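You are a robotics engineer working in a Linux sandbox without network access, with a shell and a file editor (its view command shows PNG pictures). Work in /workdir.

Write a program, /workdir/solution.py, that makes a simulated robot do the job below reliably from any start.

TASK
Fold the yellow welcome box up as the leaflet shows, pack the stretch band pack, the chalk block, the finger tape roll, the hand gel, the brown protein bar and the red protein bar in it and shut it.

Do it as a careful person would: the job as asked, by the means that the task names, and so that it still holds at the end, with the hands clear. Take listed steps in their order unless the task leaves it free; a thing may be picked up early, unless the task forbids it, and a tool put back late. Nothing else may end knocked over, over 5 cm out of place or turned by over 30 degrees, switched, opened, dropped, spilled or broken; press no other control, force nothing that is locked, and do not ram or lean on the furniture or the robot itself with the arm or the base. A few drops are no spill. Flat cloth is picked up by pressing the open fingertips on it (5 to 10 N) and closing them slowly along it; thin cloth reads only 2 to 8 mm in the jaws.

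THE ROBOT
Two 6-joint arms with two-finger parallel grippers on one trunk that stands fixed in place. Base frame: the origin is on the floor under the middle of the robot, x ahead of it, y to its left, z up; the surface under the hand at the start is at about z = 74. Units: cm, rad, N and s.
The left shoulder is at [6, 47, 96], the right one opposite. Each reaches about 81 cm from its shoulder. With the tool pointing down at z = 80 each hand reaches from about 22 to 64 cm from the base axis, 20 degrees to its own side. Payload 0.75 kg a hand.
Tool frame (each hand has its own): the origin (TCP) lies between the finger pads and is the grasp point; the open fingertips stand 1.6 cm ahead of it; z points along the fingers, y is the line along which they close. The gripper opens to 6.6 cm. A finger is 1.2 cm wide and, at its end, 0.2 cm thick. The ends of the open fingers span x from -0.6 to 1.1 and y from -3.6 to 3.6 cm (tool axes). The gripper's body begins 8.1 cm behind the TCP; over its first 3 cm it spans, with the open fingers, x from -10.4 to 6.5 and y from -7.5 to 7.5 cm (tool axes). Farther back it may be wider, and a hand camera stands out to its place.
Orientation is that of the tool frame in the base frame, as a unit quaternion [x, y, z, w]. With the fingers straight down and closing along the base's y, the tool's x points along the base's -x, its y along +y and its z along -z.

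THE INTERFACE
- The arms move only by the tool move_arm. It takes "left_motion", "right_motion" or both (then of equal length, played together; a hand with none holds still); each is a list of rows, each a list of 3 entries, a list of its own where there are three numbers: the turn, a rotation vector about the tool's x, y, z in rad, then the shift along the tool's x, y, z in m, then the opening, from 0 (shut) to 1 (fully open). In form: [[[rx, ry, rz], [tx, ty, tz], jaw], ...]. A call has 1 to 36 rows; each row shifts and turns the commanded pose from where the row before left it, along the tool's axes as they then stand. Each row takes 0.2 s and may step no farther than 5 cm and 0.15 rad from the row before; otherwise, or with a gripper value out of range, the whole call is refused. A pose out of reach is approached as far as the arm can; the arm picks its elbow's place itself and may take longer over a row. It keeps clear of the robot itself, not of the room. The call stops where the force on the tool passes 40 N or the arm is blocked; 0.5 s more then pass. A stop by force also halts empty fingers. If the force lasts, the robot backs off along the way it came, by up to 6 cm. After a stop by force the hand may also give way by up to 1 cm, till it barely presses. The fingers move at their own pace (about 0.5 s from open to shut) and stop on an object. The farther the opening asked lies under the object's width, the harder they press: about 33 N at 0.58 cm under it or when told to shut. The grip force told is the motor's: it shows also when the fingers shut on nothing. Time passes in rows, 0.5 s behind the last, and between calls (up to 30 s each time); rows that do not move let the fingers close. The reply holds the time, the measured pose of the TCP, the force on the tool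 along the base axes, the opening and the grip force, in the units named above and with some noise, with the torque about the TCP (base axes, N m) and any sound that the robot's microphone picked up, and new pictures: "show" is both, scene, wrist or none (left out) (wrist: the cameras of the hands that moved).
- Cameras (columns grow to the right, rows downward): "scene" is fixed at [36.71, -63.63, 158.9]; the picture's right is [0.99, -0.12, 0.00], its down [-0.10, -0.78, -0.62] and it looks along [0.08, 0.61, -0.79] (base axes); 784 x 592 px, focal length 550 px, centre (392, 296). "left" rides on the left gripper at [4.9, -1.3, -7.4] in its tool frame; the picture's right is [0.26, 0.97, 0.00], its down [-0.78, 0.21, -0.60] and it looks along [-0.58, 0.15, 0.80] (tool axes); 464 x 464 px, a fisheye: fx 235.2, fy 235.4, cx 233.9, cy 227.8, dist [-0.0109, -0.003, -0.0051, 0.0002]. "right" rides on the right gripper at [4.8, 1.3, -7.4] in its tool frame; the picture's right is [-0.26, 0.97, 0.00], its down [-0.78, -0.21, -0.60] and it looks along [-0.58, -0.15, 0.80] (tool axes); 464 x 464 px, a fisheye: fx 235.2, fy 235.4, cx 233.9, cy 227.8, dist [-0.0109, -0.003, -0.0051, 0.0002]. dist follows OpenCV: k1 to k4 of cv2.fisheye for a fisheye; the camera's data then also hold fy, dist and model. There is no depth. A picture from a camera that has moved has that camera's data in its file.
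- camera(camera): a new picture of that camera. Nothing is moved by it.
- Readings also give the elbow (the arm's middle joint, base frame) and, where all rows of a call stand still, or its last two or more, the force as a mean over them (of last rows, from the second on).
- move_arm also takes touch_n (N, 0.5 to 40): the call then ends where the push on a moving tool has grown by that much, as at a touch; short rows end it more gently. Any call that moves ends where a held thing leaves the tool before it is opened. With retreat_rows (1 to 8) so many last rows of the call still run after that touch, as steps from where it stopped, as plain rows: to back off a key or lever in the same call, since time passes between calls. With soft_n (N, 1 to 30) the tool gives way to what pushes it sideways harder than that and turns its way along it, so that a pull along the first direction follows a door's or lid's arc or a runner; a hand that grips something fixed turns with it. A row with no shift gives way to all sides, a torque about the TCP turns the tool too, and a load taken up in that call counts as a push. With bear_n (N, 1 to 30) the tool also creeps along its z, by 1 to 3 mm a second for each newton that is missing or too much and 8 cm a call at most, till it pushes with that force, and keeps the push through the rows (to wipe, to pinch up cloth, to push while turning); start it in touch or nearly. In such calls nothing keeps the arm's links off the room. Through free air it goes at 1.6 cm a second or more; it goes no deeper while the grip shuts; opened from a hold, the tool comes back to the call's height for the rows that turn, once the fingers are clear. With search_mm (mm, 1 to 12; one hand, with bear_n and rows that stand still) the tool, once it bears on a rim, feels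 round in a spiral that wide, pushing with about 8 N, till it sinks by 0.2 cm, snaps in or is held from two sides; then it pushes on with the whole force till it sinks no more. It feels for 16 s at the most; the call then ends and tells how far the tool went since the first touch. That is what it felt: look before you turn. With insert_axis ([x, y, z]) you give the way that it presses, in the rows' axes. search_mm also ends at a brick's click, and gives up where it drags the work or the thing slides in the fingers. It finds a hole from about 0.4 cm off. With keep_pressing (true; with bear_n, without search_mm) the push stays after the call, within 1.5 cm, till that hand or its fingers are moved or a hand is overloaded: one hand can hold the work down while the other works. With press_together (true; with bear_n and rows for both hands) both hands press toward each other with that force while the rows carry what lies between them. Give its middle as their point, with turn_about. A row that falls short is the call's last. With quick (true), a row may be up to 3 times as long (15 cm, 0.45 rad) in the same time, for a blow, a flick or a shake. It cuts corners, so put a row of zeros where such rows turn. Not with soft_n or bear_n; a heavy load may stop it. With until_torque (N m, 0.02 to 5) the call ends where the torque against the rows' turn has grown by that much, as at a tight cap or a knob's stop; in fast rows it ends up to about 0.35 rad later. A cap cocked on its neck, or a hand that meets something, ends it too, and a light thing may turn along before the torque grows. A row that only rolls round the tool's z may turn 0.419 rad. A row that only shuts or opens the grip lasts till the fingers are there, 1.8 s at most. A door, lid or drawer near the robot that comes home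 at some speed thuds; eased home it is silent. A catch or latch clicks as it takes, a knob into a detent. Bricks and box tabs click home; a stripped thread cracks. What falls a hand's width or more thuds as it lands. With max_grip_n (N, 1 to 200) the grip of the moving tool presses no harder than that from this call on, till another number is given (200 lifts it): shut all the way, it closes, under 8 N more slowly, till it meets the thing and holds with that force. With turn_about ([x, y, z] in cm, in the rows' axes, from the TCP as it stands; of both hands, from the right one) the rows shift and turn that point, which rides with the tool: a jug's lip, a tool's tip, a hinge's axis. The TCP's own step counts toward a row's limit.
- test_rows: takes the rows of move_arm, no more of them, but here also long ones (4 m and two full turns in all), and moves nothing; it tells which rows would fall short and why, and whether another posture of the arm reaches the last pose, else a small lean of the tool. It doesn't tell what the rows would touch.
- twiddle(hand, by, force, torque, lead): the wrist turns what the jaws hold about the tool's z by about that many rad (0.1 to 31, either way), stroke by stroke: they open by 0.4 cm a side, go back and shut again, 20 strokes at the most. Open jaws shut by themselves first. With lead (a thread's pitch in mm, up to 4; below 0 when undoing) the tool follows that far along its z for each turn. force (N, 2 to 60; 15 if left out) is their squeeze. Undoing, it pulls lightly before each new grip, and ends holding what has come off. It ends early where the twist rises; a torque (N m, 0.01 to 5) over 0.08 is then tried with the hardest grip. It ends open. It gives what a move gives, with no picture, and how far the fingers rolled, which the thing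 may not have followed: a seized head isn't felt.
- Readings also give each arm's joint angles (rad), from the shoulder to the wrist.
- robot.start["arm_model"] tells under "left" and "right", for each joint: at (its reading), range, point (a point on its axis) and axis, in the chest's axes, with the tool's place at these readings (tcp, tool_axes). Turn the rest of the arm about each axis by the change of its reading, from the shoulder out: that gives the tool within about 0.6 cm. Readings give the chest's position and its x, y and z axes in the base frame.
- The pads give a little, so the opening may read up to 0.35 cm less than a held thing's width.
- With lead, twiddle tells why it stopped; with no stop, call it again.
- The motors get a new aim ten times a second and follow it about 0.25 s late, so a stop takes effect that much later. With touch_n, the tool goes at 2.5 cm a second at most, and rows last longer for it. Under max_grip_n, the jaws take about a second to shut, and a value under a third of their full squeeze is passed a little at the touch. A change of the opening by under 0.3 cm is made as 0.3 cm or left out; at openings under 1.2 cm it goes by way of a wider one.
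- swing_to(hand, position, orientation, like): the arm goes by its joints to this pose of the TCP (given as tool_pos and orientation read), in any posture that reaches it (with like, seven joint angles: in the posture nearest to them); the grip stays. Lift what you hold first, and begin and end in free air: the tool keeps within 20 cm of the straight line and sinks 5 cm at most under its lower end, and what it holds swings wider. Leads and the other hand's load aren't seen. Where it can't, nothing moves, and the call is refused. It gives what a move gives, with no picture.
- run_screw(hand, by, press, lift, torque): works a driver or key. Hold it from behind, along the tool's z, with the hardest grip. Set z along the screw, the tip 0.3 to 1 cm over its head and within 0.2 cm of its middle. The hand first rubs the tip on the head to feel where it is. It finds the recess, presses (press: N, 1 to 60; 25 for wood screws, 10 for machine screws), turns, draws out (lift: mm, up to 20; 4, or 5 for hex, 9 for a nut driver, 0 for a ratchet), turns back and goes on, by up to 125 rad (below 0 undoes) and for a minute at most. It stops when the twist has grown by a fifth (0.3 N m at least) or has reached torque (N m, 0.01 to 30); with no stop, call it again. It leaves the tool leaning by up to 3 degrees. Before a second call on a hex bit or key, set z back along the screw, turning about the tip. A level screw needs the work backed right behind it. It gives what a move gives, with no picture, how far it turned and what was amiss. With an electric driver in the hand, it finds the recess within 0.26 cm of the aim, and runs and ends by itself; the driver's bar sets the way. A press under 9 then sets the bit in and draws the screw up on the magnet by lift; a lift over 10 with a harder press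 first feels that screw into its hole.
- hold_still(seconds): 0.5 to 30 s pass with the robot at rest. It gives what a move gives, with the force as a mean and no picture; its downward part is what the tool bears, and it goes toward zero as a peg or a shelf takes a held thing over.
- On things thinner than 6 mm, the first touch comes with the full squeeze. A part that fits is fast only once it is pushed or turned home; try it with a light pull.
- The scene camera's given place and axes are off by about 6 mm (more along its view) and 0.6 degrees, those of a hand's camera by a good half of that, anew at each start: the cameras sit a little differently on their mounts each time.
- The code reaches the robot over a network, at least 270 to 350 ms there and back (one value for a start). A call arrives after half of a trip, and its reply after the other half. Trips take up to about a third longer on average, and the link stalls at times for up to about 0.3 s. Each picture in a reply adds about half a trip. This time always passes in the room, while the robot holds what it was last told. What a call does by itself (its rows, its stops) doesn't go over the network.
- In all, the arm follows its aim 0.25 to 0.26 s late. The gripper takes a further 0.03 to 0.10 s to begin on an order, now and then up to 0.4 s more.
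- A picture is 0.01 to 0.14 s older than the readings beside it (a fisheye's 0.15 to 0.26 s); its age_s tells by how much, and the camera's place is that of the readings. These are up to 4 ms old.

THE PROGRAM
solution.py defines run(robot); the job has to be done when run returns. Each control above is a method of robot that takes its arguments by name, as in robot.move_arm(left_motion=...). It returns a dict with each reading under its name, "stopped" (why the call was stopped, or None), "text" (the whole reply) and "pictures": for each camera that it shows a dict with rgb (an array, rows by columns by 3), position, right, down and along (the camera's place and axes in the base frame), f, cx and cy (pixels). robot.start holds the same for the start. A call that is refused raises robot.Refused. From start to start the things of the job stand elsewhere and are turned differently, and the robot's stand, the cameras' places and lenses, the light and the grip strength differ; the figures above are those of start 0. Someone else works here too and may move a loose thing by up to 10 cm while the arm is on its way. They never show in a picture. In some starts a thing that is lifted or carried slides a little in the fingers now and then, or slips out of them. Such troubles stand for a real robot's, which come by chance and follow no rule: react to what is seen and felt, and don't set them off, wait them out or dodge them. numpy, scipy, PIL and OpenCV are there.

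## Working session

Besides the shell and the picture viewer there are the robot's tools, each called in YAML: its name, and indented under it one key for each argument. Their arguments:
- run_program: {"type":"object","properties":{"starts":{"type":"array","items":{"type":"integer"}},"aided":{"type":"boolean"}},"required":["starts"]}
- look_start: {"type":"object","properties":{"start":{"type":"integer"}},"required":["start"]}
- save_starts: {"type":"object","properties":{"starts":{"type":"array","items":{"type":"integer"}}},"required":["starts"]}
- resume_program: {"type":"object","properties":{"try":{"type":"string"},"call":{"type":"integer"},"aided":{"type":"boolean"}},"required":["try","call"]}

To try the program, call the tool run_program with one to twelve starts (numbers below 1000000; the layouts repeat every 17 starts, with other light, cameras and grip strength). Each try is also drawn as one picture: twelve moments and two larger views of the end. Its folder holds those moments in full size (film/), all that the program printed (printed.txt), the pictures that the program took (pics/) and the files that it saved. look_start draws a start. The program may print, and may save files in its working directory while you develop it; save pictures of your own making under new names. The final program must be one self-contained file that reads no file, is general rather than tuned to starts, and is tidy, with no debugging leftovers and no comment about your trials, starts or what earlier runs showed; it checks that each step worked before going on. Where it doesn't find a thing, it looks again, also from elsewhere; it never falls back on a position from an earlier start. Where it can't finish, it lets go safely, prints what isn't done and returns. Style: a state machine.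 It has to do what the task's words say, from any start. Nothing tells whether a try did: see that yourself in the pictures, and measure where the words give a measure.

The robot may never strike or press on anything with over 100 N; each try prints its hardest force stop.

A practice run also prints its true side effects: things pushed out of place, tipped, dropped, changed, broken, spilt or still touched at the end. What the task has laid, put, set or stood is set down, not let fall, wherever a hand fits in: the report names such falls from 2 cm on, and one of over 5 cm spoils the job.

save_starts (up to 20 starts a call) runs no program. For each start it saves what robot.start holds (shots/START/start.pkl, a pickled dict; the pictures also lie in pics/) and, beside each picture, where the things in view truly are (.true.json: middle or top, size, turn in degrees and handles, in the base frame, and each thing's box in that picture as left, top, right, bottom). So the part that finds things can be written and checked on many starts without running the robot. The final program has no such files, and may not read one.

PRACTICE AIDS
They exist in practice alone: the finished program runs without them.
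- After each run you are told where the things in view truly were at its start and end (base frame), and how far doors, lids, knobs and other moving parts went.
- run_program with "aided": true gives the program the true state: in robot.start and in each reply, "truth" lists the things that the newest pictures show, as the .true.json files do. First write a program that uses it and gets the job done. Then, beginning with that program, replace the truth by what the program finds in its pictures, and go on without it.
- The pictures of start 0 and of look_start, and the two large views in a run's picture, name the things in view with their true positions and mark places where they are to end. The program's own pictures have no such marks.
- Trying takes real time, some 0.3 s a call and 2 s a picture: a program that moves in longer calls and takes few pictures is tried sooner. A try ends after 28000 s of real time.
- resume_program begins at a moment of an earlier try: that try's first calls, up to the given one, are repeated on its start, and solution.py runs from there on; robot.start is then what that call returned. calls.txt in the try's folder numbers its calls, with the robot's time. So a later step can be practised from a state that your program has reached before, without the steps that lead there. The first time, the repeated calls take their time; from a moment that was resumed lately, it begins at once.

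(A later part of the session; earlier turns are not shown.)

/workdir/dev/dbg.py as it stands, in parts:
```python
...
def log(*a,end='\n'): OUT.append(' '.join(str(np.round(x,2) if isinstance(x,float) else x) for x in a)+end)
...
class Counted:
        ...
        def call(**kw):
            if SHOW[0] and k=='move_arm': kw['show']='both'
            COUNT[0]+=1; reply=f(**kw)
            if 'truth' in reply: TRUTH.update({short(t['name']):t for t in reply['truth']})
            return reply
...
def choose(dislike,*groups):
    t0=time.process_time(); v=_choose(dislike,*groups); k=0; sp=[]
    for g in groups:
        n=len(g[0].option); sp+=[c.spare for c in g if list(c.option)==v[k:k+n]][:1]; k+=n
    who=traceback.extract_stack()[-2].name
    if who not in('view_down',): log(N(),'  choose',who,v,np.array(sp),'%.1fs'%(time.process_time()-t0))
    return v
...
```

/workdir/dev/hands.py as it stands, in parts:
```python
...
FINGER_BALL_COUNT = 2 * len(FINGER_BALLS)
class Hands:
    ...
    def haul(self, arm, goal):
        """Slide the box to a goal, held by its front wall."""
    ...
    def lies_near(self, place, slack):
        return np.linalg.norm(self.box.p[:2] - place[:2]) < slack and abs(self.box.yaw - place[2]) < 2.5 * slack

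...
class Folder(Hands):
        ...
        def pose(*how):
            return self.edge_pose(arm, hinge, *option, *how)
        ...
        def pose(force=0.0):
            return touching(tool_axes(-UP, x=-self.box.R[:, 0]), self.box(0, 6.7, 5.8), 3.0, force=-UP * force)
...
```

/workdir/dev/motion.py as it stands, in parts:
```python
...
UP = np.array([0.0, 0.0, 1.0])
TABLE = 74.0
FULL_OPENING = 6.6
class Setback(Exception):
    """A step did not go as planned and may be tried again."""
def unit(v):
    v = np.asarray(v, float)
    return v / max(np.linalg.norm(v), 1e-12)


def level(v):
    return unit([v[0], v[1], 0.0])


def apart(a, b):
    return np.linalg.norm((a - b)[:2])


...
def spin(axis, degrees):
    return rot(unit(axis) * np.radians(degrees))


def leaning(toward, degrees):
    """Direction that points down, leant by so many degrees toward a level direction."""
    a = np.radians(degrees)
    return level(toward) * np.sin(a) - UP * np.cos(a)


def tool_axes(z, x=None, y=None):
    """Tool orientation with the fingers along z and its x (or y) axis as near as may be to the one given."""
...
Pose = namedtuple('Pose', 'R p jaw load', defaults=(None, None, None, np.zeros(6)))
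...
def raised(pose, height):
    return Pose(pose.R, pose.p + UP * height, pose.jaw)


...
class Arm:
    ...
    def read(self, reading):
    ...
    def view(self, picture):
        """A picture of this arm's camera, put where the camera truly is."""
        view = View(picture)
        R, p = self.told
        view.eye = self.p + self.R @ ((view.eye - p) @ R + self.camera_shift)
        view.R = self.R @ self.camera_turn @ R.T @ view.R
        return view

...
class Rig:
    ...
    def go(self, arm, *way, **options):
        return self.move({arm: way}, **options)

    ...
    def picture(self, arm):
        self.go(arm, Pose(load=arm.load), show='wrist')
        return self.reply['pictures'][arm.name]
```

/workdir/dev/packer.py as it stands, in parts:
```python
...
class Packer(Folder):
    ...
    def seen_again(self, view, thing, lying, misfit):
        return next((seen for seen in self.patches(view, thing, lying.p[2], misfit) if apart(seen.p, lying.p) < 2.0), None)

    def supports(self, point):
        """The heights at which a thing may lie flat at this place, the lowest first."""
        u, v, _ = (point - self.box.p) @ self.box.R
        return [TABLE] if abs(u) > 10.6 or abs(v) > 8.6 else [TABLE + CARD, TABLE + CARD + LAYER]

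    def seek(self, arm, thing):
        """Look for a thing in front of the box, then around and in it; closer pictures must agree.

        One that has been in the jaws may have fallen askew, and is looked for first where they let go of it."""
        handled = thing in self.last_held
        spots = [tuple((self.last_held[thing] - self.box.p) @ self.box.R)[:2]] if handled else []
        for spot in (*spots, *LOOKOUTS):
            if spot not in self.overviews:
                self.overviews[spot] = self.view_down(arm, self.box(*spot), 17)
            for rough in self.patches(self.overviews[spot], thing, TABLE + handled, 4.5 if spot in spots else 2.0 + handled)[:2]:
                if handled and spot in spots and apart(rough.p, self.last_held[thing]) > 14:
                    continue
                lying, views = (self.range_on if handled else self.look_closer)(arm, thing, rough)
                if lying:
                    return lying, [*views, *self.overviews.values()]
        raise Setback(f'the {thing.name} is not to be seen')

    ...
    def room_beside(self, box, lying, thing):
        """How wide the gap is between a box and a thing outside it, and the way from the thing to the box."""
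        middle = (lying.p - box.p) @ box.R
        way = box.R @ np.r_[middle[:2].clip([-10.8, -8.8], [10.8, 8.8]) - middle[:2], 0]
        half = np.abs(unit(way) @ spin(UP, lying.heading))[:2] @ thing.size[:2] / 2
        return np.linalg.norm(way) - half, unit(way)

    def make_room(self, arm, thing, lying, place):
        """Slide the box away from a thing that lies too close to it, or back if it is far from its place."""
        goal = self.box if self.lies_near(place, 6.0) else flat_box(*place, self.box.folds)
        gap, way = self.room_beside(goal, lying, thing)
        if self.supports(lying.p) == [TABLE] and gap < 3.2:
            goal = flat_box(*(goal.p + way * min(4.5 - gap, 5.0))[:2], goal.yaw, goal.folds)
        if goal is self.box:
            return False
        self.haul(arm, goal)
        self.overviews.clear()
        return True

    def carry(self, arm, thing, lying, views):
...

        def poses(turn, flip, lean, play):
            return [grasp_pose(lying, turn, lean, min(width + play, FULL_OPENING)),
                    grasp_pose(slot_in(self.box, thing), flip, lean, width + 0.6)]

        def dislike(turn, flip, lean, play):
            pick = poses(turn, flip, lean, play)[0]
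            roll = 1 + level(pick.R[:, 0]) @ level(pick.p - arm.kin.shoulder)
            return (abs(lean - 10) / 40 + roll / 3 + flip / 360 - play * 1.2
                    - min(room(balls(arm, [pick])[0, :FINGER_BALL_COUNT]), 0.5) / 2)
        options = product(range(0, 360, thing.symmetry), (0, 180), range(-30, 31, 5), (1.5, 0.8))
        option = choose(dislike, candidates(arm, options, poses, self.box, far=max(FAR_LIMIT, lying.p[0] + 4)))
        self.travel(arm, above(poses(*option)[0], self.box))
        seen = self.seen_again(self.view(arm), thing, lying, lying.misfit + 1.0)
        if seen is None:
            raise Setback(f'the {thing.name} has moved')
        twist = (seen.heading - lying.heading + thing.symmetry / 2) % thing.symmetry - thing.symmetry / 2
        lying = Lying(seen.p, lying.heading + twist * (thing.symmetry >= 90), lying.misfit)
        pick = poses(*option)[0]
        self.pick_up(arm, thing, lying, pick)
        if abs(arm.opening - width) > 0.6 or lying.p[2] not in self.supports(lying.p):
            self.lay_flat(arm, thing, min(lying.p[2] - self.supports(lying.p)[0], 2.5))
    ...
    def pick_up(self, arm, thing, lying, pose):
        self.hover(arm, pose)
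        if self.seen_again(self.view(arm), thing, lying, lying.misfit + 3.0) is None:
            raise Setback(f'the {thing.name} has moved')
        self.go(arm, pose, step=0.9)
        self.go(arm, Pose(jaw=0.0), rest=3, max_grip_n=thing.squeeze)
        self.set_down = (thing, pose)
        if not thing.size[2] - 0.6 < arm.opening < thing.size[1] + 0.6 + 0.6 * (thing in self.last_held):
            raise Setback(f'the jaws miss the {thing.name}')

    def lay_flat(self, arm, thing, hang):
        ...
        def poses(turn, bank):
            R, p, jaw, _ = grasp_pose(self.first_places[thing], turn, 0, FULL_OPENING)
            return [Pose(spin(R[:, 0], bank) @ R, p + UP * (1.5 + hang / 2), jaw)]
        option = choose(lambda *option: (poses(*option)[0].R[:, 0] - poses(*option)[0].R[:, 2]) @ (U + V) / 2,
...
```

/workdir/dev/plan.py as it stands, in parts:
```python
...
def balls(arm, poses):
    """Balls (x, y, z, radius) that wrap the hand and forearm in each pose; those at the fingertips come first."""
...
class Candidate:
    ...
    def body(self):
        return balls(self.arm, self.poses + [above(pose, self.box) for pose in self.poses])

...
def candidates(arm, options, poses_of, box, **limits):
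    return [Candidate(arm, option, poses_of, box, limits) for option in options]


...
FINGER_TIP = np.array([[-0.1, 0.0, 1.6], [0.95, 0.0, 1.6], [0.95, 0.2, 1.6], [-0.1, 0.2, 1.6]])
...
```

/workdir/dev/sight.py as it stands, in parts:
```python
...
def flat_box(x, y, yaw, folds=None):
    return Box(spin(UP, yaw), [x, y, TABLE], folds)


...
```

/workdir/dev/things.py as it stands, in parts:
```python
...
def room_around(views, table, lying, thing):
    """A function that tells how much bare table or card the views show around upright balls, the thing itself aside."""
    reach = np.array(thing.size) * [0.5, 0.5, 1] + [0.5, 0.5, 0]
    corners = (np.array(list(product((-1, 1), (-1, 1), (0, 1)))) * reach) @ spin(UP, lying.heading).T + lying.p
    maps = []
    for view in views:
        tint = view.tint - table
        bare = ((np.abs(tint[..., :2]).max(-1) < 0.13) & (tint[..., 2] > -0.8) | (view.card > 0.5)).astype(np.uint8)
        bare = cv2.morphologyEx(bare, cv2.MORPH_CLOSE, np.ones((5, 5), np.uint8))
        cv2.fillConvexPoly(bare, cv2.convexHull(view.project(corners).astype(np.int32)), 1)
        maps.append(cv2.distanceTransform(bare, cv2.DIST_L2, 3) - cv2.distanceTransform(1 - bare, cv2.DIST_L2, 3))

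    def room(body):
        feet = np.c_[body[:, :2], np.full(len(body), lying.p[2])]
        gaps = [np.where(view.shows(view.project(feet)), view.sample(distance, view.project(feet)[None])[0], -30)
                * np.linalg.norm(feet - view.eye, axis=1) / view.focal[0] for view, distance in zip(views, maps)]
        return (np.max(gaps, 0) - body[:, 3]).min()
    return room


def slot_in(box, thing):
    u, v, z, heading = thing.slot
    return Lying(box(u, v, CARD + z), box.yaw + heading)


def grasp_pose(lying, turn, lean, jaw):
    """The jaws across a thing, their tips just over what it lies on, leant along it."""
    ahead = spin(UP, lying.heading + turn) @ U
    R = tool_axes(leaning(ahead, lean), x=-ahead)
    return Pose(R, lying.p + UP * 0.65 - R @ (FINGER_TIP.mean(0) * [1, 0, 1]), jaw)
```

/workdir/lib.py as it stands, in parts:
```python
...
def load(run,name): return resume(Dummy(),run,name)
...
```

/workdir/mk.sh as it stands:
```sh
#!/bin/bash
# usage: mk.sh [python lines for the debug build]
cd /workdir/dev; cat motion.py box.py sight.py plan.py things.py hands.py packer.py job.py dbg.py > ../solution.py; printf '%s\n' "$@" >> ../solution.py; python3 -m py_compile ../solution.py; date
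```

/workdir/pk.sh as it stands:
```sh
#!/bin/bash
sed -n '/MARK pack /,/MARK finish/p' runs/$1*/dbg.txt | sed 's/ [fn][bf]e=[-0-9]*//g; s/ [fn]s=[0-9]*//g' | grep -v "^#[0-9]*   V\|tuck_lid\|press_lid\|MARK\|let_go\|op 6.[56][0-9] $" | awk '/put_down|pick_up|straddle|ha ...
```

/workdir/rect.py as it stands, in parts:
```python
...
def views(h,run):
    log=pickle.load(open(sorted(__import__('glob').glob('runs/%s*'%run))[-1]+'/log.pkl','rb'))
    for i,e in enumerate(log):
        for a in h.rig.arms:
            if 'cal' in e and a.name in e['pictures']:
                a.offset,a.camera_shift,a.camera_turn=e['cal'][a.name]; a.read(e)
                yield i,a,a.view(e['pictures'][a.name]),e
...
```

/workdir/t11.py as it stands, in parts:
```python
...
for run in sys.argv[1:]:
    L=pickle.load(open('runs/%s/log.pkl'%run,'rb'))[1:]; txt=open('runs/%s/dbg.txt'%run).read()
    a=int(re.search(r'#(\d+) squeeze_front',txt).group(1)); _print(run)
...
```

```bash
cd /workdir; ./pk.sh 084 | head -80
```

```text
#306   I stretc ([48.3, 34.1, 74.0], 159, 0.1) T ([48.1, 33.9, 75.0], -21.0, 0)
#306   choose carry [180, 0, 10, 1.5] [-0.01] 0.1s
!! #315 pack: DROPPED at v=23.0
#329   S stretc ([48.0, 29.6, 75.4], 163, 0.5) T ([47.9, 29.6, 76.1], -17.0, 32)
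#329   choose carry [180, 0, 20, 1.5] [-0.05] 0.1s
#331   I stretc ([48.2, 29.5, 75.4], 163, 1.2) T ([47.9, 29.6, 76.1], -17.0, 32)
#335   choose lay_flat [180, -42] [2.25] 0.0s
#336 lay_flat l d [-0.2  -0.12 -0.02] F [ 6. -2. -3.] op 2.05 
!! #339 pack: the stretch band pack lay askew
#349   S stretc ([48.2, 30.1, 75.4], 168, 0.4) T ([48.1, 30.0, 76.1], -12.0, 33)
#349   choose carry [180, 0, 25, 1.5] [-0.08] 0.1s
#351   I stretc ([48.3, 30.0, 75.4], 169, 1.3) T ([48.1, 30.0, 76.1], -12.0, 33)
#355 pick_up l d [ 0.34 -0.16  0.62] F [-7.  2. 11.] op 6.08 
!! #356 pack: the jaws miss the stretch band pack
#369   S stretc ([48.7, 32.3, 74.0], 176, 0.1) T ([48.6, 32.1, 75.0], -5.0, 0)
#369   choose carry [180, 0, 25, 1.5] [-0.08] 0.1s
#371   I stretc ([48.7, 32.3, 74.0], 176, 0.1) T ([48.6, 32.1, 75.0], -5.0, 0)
#376 pick_up l d [ 1.12 -0.84  1.91] F [-12.   3.  25.] op 6.08 
#377 pick_up l d [0.62 0.04 0.25] F [-4. -2. 16.] op 0.00 
!! #377 pack: the jaws miss the stretch band pack
#390   S stretc ([48.9, 36.1, 74.0], 175, 0.1) T ([48.9, 36.0, 75.0], -5.0, 0)
#390   choose carry [180, 0, 10, 1.5] [-0.01] 0.1s
#392   I stretc ([49.0, 36.2, 74.0], 175, 0.1) T ([48.9, 36.0, 75.0], -5.0, 0)
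!! #398 pack: DROPPED at v=8.6
#412   S stretc ([42.3, 15.3, 78.2], 168, 2.1) T ([42.1, 15.3, 78.1], -91.0, 90)
#428   S stretc ([42.3, 15.3, 78.2], 169, 2.2) T ([42.1, 15.3, 78.1], -74.0, 90)
#428   choose carry [180, 0, 10, 1.5] [-0.01] 0.1s
#430   I stretc ([42.6, 15.6, 78.2], 180, 2.6) T ([42.1, 15.3, 78.1], -74.0, 90)
#436   choose lay_flat [180, -42] [2.8] 0.0s
#437 lay_flat l d [-0.07  0.02 -0.18] F [ 1. -0. -4.] op 2.05 
!! #443 pack: the stretch band pack lay askew
#453   S stretc ([47.9, 33.8, 74.0], 78, 0.2) T ([47.7, 33.7, 75.0], -103.0, 0)
#453   choose carry [180, 0, 10, 1.5] [-0.01] 0.1s
#455   I stretc ([47.9, 33.6, 74.0], 77, 0.2) T ([47.7, 33.7, 75.0], -103.0, 0)
#469   P stretc True off [-0.1  0.3  1.2] yaw 89.0 tilt 0
#473   I chalk  ([51.4, 27.1, 74.0], 105, 0.2) T ([51.3, 27.0, 75.1], -75.0, 0)
#473   choose carry [180, 0, 20, 1.5] [0.58] 0.1s
!! #480 pack: DROPPED at v=9.5
#494   S chalk  ([50.6, 10.2, 76.0], 4, 2.7) T ([50.4, 10.1, 76.6], 4.0, 90)
#511   S chalk  ([50.6, 10.2, 76.0], 4, 2.7) T ([50.4, 10.1, 76.6], 4.0, 90)
!! #511 pack: a place is out of reach
#521   S chalk  ([50.6, 10.2, 76.0], 3, 2.8) T ([50.4, 10.1, 76.6], 4.0, 90)
#539   S chalk  ([50.5, 13.6, 76.0], 0, 2.7) T ([50.3, 13.4, 76.6], 0.0, 90)
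#539   choose carry [0, 0, 15, 1.5] [0.49] 0.1s
#541   I chalk  None T ([50.3, 13.4, 76.6], 0.0, 90)
!! #541 pack: the chalk block has moved
#551   S chalk  ([50.5, 13.6, 76.0], 179, 2.7) T ([50.3, 13.4, 76.6], 0.0, 90)
#569   S chalk  ([50.5, 13.9, 76.0], 0, 2.7) T ([50.3, 13.8, 76.6], 0.0, 90)
#569   choose carry [0, 0, 20, 1.5] [0.58] 0.1s
#571   I chalk  None T ([50.3, 13.8, 76.6], 0.0, 90)
!! #571 pack: the chalk block has moved
#581   S chalk  ([50.5, 13.9, 76.0], 180, 2.7) T ([50.3, 13.8, 76.6], 0.0, 90)
#581   choose carry [180, 0, 20, 1.5] [0.58] 0.1s
#583   I chalk  None T ([50.3, 13.8, 76.6], 0.0, 90)
!! #583 pack: the chalk block has moved
#593   S chalk  ([50.5, 13.9, 76.0], 0, 2.7) T ([50.3, 13.8, 76.6], 0.0, 90)
#593   choose carry [0, 0, 20, 1.5] [0.58] 0.1s
#595   I chalk  None T ([50.3, 13.8, 76.6], 0.0, 90)
!! #595 pack: the chalk block has moved
#605   S chalk  ([50.5, 13.9, 76.0], 180, 2.7) T ([50.3, 13.8, 76.6], 0.0, 90)
#605   choose carry [180, 0, 20, 1.5] [0.58] 0.1s
#607   I chalk  None T ([50.3, 13.8, 76.6], 0.0, 90)
!! #607 pack: the chalk block has moved
#617   S chalk  ([50.5, 13.9, 76.0], 180, 2.7) T ([50.3, 13.8, 76.6], 0.0, 90)
#617   choose carry [180, 0, 20, 1.5] [0.58] 0.1s
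#619   I chalk  None T ([50.3, 13.8, 76.6], 0.0, 90)
!! #619 pack: the chalk block has moved
!! #621 Not done: the chalk block is not packed; the finger tape roll is not packed; the hand gel is not packed; the brown protein bar is not packed; 
```

```bash
cd /workdir; cat > pn.py <<'E'
import sys,pickle,glob,cv2,numpy as np
# pn.py RUN width call... : the wrist picture of these calls
d=sorted(glob.glob('runs/%s*'%sys.argv[1]))[-1]; w=int(sys.argv[2]); L=pickle.load(open(d+'/log.pkl','rb')); ims=[]
for n in sys.argv[3:]:
    for r in L[1:]:
        if r['n']==int(n):
            for k,p in r.get('pictures',{}).items():
                if k!='scene':
                    im=cv2.resize(np.ascontiguousarray(p['rgb'][...,::-1]),(w,w),interpolation=cv2.INTER_AREA); cv2.putText(im,n+k[0],(4,14),0,0.5,(255,255,255),1); ims.append(im)
cv2.imwrite('v/a.png',np.hstack(ims))
E
python3 pn.py 084 330 331 375 541
```

```text
(no output)
```

View /workdir/v/a.png

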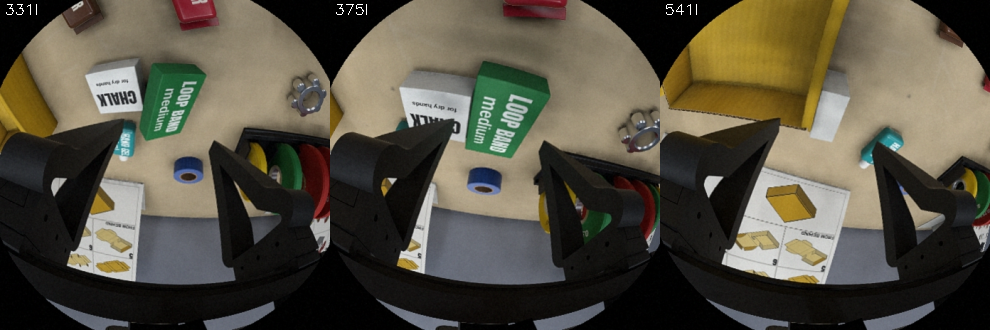

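```bash
cd /workdir; python3 - <<'E'
p='dev/things.py'; s=open(p).read()
old=s[s.index("def grasp_pose("):]
new='''def grasp_pose(lying, turn, lean, jaw, shift=0.0):
    """The jaws across a thing, their tips just over what it lies on, leant and shifted along it."""
    ahead = spin(UP, lying.heading + turn) @ U
    R = tool_axes(leaning(ahead, lean), x=-ahead)
    return Pose(R, lying.p + ahead * shift + UP * 0.65 - R @ (FINGER_TIP.mean(0) * [1, 0, 1]), jaw)
'''
s=s.replace(old,new)
s=s.replace("        return (np.max(gaps, 0) - body[:, 3]).min()","        return np.max(gaps, 0) - body[:, 3]")
s=s.replace("shows around upright balls","shows around each of some balls").replace("show around upright balls","show around each of some balls")
open(p,'w').write(s)
p='dev/packer.py'; s=open(p).read()
old=s[s.index("        goal = self.box if self.lies_near(place, 6.0)"):s.index("        self.haul(arm, goal)")]
new='''        home = flat_box(*place, self.box.folds)
        goal = self.box if self.lies_near(place, 6.5) else home
        gap, way = self.room_beside(goal, lying, thing)
        if self.supports(lying.p) == [TABLE] and gap < 3.2:
            aside = goal.p + way * (4.5 - gap) - home.p
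            goal = flat_box(*(home.p + unit(aside) * min(np.linalg.norm(aside), 5.5))[:2], goal.yaw, goal.folds)
        if apart(goal.p, self.box.p) < 1.2:
            return False
'''
s=s.replace(old,new)
old=s[s.index("        def poses(turn, flip, lean, play):"):s.index("        option = choose(dislike, candidates(arm, options, poses, self.box, far")]
new='''        def poses(turn, flip, lean, play, shift):
            return [grasp_pose(lying, turn, lean, min(width + play, FULL_OPENING), shift),
                    grasp_pose(slot_in(self.box, thing), flip, lean, width + 0.6, shift)]

        def dislike(turn, flip, lean, play, shift):
            pick = poses(turn, flip, lean, play, shift)[0]
            roll = 1 + level(pick.R[:, 0]) @ level(pick.p - arm.kin.shoulder)
            spare = room(balls(arm, [pick])[0, :FINGER_BALL_COUNT])
            return (abs(lean - 10) / 40 + roll / 3 + flip / 360 - play * 1.4 + abs(shift) / 2.5
                    - min(*spare, 0.5) / 2 - min(*spare[:2], 0) * 2)
        shifts = np.array([0, -0.2, 0.2, -0.39, 0.39]) * thing.size[0] if thing.symmetry == 180 else [0]
        options = product(range(0, 360, thing.symmetry), (0, 180), range(-30, 31, 5), (1.5, 0.8), shifts)
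'''
s=s.replace(old,new)
s=s.replace("seen = self.seen_again(self.view(arm), thing, lying, lying.misfit + 1.0)","seen = self.seen_again(self.view(arm), thing, lying, lying.misfit * 2 + 1)")
s=s.replace("lying, lying.misfit + 3.0) is None","lying, lying.misfit * 2 + 3) is None")
s=s.replace('''        self.go(arm, pose, step=0.9)
        self.go(arm, Pose(jaw=0.0), rest=3, max_grip_n=thing.squeeze)
''','''        self.last_held.setdefault(thing, pose.p)
        for stage in (raised(pose, 0.7), pose):
            self.go(arm, stage, step=0.9)
            if arm.p[2] - stage.p[2] > 0.65:
                raise Setback(f'a finger does not get down beside the {thing.name}')
        self.go(arm, Pose(jaw=0.0), rest=3, max_grip_n=thing.squeeze)
''')
s=s.replace("< thing.size[1] + 0.6 + 0.6 * (thing in self.last_held):","< thing.size[1] + 1.0:")
s=s.replace("            return [Pose(spin(R[:, 0], bank) @ R, p + UP * (1.5 + hang / 2), jaw)]","            R = spin(R[:, 0], bank) @ R\n            return [Pose(R, p + UP * (1.5 + hang / 2) + level(R[:, 2]) * thing.size[1] / 2, jaw)]")
s=s.replace("One that has been in the jaws may have fallen askew, and is looked for first where they let go of it.","One that has been handled may have fallen askew, and is looked for first where the jaws last were at it.")
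open(p,'w').write(s)
E
./mk.sh "RESUME=('080_start121','pack')" "TRIES=8" "DROPS.update({'str':[23],'cha':[7.5],'fin':[8.5],'han':[7],'bro':[8],'red':[6]})"
```

```text
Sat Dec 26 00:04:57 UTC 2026
```

resume_program:
  try: "080_start121"
  call: 302
  aided: true

```text
start 121: the program ran to its end; ended at 1357 s after 315 calls; force stops 0; side effects: wb gel was dropped, not set down; hand gel was let fall 6 cm into its place; picture: runs/085_start121/film.png
truly, at the start (base frame, cm): yellow welcome box middle [42.3, -2.7, 74.1], turned -162.0 degrees; stretch band pack middle [48.1, 33.9, 75.0], turned -21.0 degrees; yellow welcome box inside top [42.3, -2.8, 74.3], turned -162.0 degrees; chalk block middle [46.2, 24.3, 75.1], turned -89.0 degrees; finger tape roll middle [62.1, 32.2, 75.2], turned -65.0 degrees; hand gel middle [55.4, 22.6, 75.0], turned -15.0 degrees; brown protein bar middle [33.9, 21.5, 74.9], turned 15.0 degrees; red protein bar middle [35.2, 31.1, 74.9], turned 14.0 degrees; yellow welcome box right front ear middle [26.1, 3.9, 74.1], turned to -0.0 degrees (shut 90.0, open 0.0); yellow welcome box right side middle [29.5, -6.8, 74.1], turned to 0.0 degrees (shut 90.0, open 0.0); yellow welcome box front wall middle [38.8, 8.2, 74.1], turned to -0.0 degrees (shut 90.0, open 0.0); yellow welcome box wall top middle [37.8, 11.1, 74.1], turned to -0.0 degrees (shut 90.0, open 0.0); yellow welcome box inner wall middle [36.9, 14.0, 74.1], turned to -0.0 degrees (shut 90.0, open 0.0); yellow welcome box right back ear middle [33.0, -17.5, 74.1], turned to 0.0 degrees (shut 90.0, open 0.0); yellow welcome box back wall middle [45.8, -13.6, 74.1], turned to -0.0 degrees (shut 90.0, open 0.0); yellow welcome box left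 front ear middle [51.6, 12.2, 74.1], turned to -0.0 degrees (shut 90.0, open 0.0)
truly, at the end (base frame, cm): yellow welcome box middle [40.7, 0.9, 74.1], turned -179.0 degrees; stretch band pack middle [36.5, -2.0, 75.3], turned -89.0 degrees; yellow welcome box inside top [40.7, 0.8, 74.3], turned -179.0 degrees; chalk block middle [46.9, 2.2, 75.4], turned 179.0 degrees; finger tape roll middle [36.3, 5.1, 75.5], turned 74.0 degrees; hand gel middle [47.1, 7.1, 76.0], turned 2.0 degrees; brown protein bar middle [33.7, 21.5, 74.9], turned 14.0 degrees; red protein bar middle [35.2, 31.1, 74.9], turned 14.0 degrees; yellow welcome box lid flap middle [41.1, -23.9, 90.2], turned to 66.3 degrees (shut 90.0, open 0.0); yellow welcome box right lid wing middle [30.8, -17.4, 84.6], turned to 92.0 degrees (shut 90.0, open 0.0); yellow welcome box lid middle [41.0, -18.4, 82.7], turned to 3.0 degrees (shut 90.0, open 0.0); yellow welcome box left lid wing middle [50.9, -17.1, 84.6], turned to 95.8 degrees (shut 90.0, open 0.0); star collar middle [45.5, 46.0, 74.9], turned -56.0 degrees; dumbbell bar middle [36.5, 52.0, 76.1], turned 89.0 degrees; yellow welcome box wall top middle [40.6, 9.3, 79.7], turned to 83.7 degrees (shut 90.0, open 0.0); yellow welcome box front wall middle [40.5, 9.6, 76.9], turned to 89.5 degrees (shut 90.0, open 0.0)
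truly, parts that move: yellow welcome box right front ear turns from 90 (shut) to 0 (open) degrees: -0 at the start, -0 to 89.6 on the way, 89.6 at the end; yellow welcome box right side turns from 90 (shut) to 0 (open) degrees: 0 at the start, 0 to 88.9 on the way, 88.9 at the end; yellow welcome box front wall turns from 90 (shut) to 0 (open) degrees: -0 at the start, -0 to 89.6 on the way, 89.5 at the end; yellow welcome box wall top turns from 90 (shut) to 0 (open) degrees: -0 at the start, -0 to 84.3 on the way, 83.7 at the end; yellow welcome box inner wall turns from 90 (shut) to 0 (open) degrees: -0 at the start, -0 to 96.2 on the way, 95.5 at the end; yellow welcome box right back ear turns from 90 (shut) to 0 (open) degrees: 0 at the start, 0 to 88.7 on the way, 88.6 at the end; yellow welcome box back wall turns from 90 (shut) to 0 (open) degrees: -0 at the start, -0 to 38.9 on the way, 37 at the end; yellow welcome box left front ear turns from 90 (shut) to 0 (open) degrees: -0 at the start, -0 to -0 on the way, -0 at the end
#316 pack: DROPPED at v=23.0
#343 pack: the stretch band pack lay askew
#366 pack: the stretch band pack lay askew
#406 pack: DROPPED at v=7.5
#435 pack: the chalk block lay askew
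#478 pack: DROPPED at v=8.5
#540 pack: DROPPED at v=7.0
#554 pack: a place is out of reach
#564 pack: a place is out of reach
#574 pack: a place is out of reach
#584 pack: a place is out of reach
#594 pack: a place is out of reach
#604 pack: a place is out of reach
#614 pack: a place is out of reach
#616 Not done: the hand gel is not packed; the brown protein bar is not packed; the red protein bar is not packed; the lid is not shut
```

```bash
cd /workdir; ./pk.sh 085 | grep -v '^!!' | head -60
```

```text
#306   I stretc ([48.2, 34.1, 74.0], 159, 0.1) T ([48.1, 33.9, 75.0], -21.0, 0)
#306   choose carry [180, 0, 10, 1.5, np.float64(0.0)] [-0.01] 0.3s
#330   S stretc ([47.8, 29.6, 75.6], 166, 0.4) T ([47.7, 29.5, 76.1], -14.0, 33)
#330   choose carry [180, 0, 5, 1.5, np.float64(3.198)] [0.] 0.3s
#332   I stretc ([47.8, 29.4, 75.6], 166, 0.5) T ([47.7, 29.5, 76.1], -14.0, 33)
#339   choose lay_flat [180, -42] [2.35] 0.0s
#340 lay_flat l d [-0.09 -0.1  -0.27] F [ 0. -0. -2.] op 2.70 
#353   S stretc ([47.8, 29.4, 75.4], 167, 0.4) T ([47.7, 29.3, 76.1], -13.0, 34)
#353   choose carry [180, 0, 5, 1.5, np.float64(3.198)] [0.] 0.3s
#355   I stretc ([47.8, 29.2, 75.4], 167, 0.5) T ([47.7, 29.3, 76.1], -13.0, 34)
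#362   choose lay_flat [180, -42] [2.25] 0.0s
#363 lay_flat l d [0.16 0.13 0.12] F [ 0.  0. -3.] op 2.76 
#376   S stretc ([47.7, 29.8, 74.0], 172, 0.2) T ([47.6, 29.6, 75.0], -8.0, 0)
#376   choose carry [180, 0, 5, 1.5, np.float64(3.198)] [0.] 0.3s
#378   I stretc ([47.6, 29.8, 74.0], 172, 0.1) T ([47.6, 29.6, 75.0], -8.0, 0)
#394   P stretc True off [0.7 0.4 1.2] yaw 90.0 tilt 0
#398   I chalk  ([46.3, 24.4, 74.0], 91, 0.1) T ([46.2, 24.3, 75.1], -89.0, 0)
#398   choose carry [270, 0, 10, 1.5, 0] [0.61] 0.1s
#420   S chalk  ([47.0, 6.3, 75.0], 91, 1.1) T ([46.8, 6.0, 75.4], 91.0, 180)
#420   choose carry [270, 0, 10, 1.5, 0] [-0.58] 0.2s
#422   I chalk  ([46.7, 6.2, 75.0], 91, 0.7) T ([46.8, 6.0, 75.4], 91.0, 180)
#427   choose lay_flat [0, -42] [1.59] 0.0s
#428 lay_flat l d [-0.03 -0.09  0.11] F [ 6. -6. -3.] op 5.15 
#445   S chalk  ([41.9, 24.6, 74.0], 6, 0.4) T ([41.8, 24.4, 75.1], -174.0, 180)
#445   choose carry [0, 0, 10, 1.5, 0] [0.61] 0.1s
#447   I chalk  ([41.6, 24.6, 74.0], 7, 0.8) T ([41.8, 24.4, 75.1], -174.0, 180)
#463   P chalk  True off [ 0.  -0.   1.3] yaw 178.0 tilt 180
#469   I finger ([62.3, 32.3, 74.0], 91, 0.3) T ([62.1, 32.2, 75.2], -65.0, 0)
#469   choose carry [255, 0, 10, 1.5, 0] [0.04] 1.2s
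#492   S finger ([42.9, 17.6, 74.0], 68, 0.1) T ([42.7, 17.4, 75.2], 125.0, 180)
#510   S finger ([42.9, 17.6, 74.0], 67, 0.1) T ([42.7, 17.4, 75.2], 125.0, 180)
#510   choose carry [255, 0, 10, 1.5, 0] [0.04] 1.0s
#512   I finger ([42.9, 17.5, 74.0], 15, 0.2) T ([42.7, 17.4, 75.2], 125.0, 180)
#527   P finger True off [0.3 0.2 1.4] yaw 73.0 tilt 180
#531   I hand g ([54.9, 23.0, 74.0], 165, 0.2) T ([55.4, 22.6, 75.0], -15.0, 0)
#531   choose carry [180, 0, 15, 1.5, np.float64(0.0)] [1.97] 0.2s
#554   S hand g ([47.8, 7.3, 74.3], 3, 1.6) T ([47.1, 7.1, 76.0], 2.0, 90)
#564   S hand g ([47.8, 7.3, 74.3], 3, 1.7) T ([47.1, 7.1, 76.0], 2.0, 90)
#574   S hand g ([47.8, 7.3, 74.3], 3, 1.7) T ([47.1, 7.1, 76.0], 2.0, 90)
#584   S hand g ([47.8, 7.3, 74.3], 2, 1.6) T ([47.1, 7.1, 76.0], 2.0, 90)
#594   S hand g ([47.8, 7.3, 74.3], 2, 1.6) T ([47.1, 7.1, 76.0], 2.0, 90)
#604   S hand g ([47.7, 7.2, 74.3], 2, 1.8) T ([47.1, 7.1, 76.0], 2.0, 90)
#614   S hand g ([47.7, 7.2, 74.3], 3, 1.6) T ([47.1, 7.1, 76.0], 2.0, 90)
```

```bash
cd /workdir; cat mk.sh; wc -l dev/*.py; ls runs | tail -20
```

```text
#!/bin/bash
# usage: mk.sh [python lines for the debug build]
cd /workdir/dev; cat motion.py box.py sight.py plan.py things.py hands.py packer.py job.py dbg.py > ../solution.py; printf '%s\n' "$@" >> ../solution.py; python3 -m py_compile ../solution.py; date
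    73 dev/base0.py
   123 dev/box.py
   146 dev/dbg.py
    27 dev/e1.py
    35 dev/e10.py
    29 dev/e11.py
    20 dev/e12.py
    11 dev/e2.py
    24 dev/e3.py
     7 dev/e4.py
    11 dev/e5.py
    17 dev/e6.py
    12 dev/e7.py
    13 dev/e8.py
    20 dev/e9.py
   562 dev/hands.py
   207 dev/hands_old1.py
   273 dev/hands_old2.py
   321 dev/hands_old3.py
   390 dev/hands_old4.py
   490 dev/hands_old5.py
   524 dev/hands_old6.py
   556 dev/hands_old7.py
   208 dev/job.py
    24 dev/kin0.py
   275 dev/motion.py
    72 dev/p1.py
   186 dev/packer.py
   129 dev/packer_old1.py
   171 dev/plan.py
    70 dev/prim0.py
   238 dev/sight.py
   233 dev/sight_old1.py
    72 dev/things.py
    71 dev/things_old1.py
    26 dev/x1.py
    19 dev/x2.py
    20 dev/x3.py
     3 dev/x4.py
  5708 total
073_start120
074_start120
075_start120
076_start120
077_start120
078_start120
079_start120
080_start120
080_start121
080_start122
080_start123
080_start126
080_start127
080_start128
080_start129
081_start127
082_start122
083_start121
084_start121
085_start121
```

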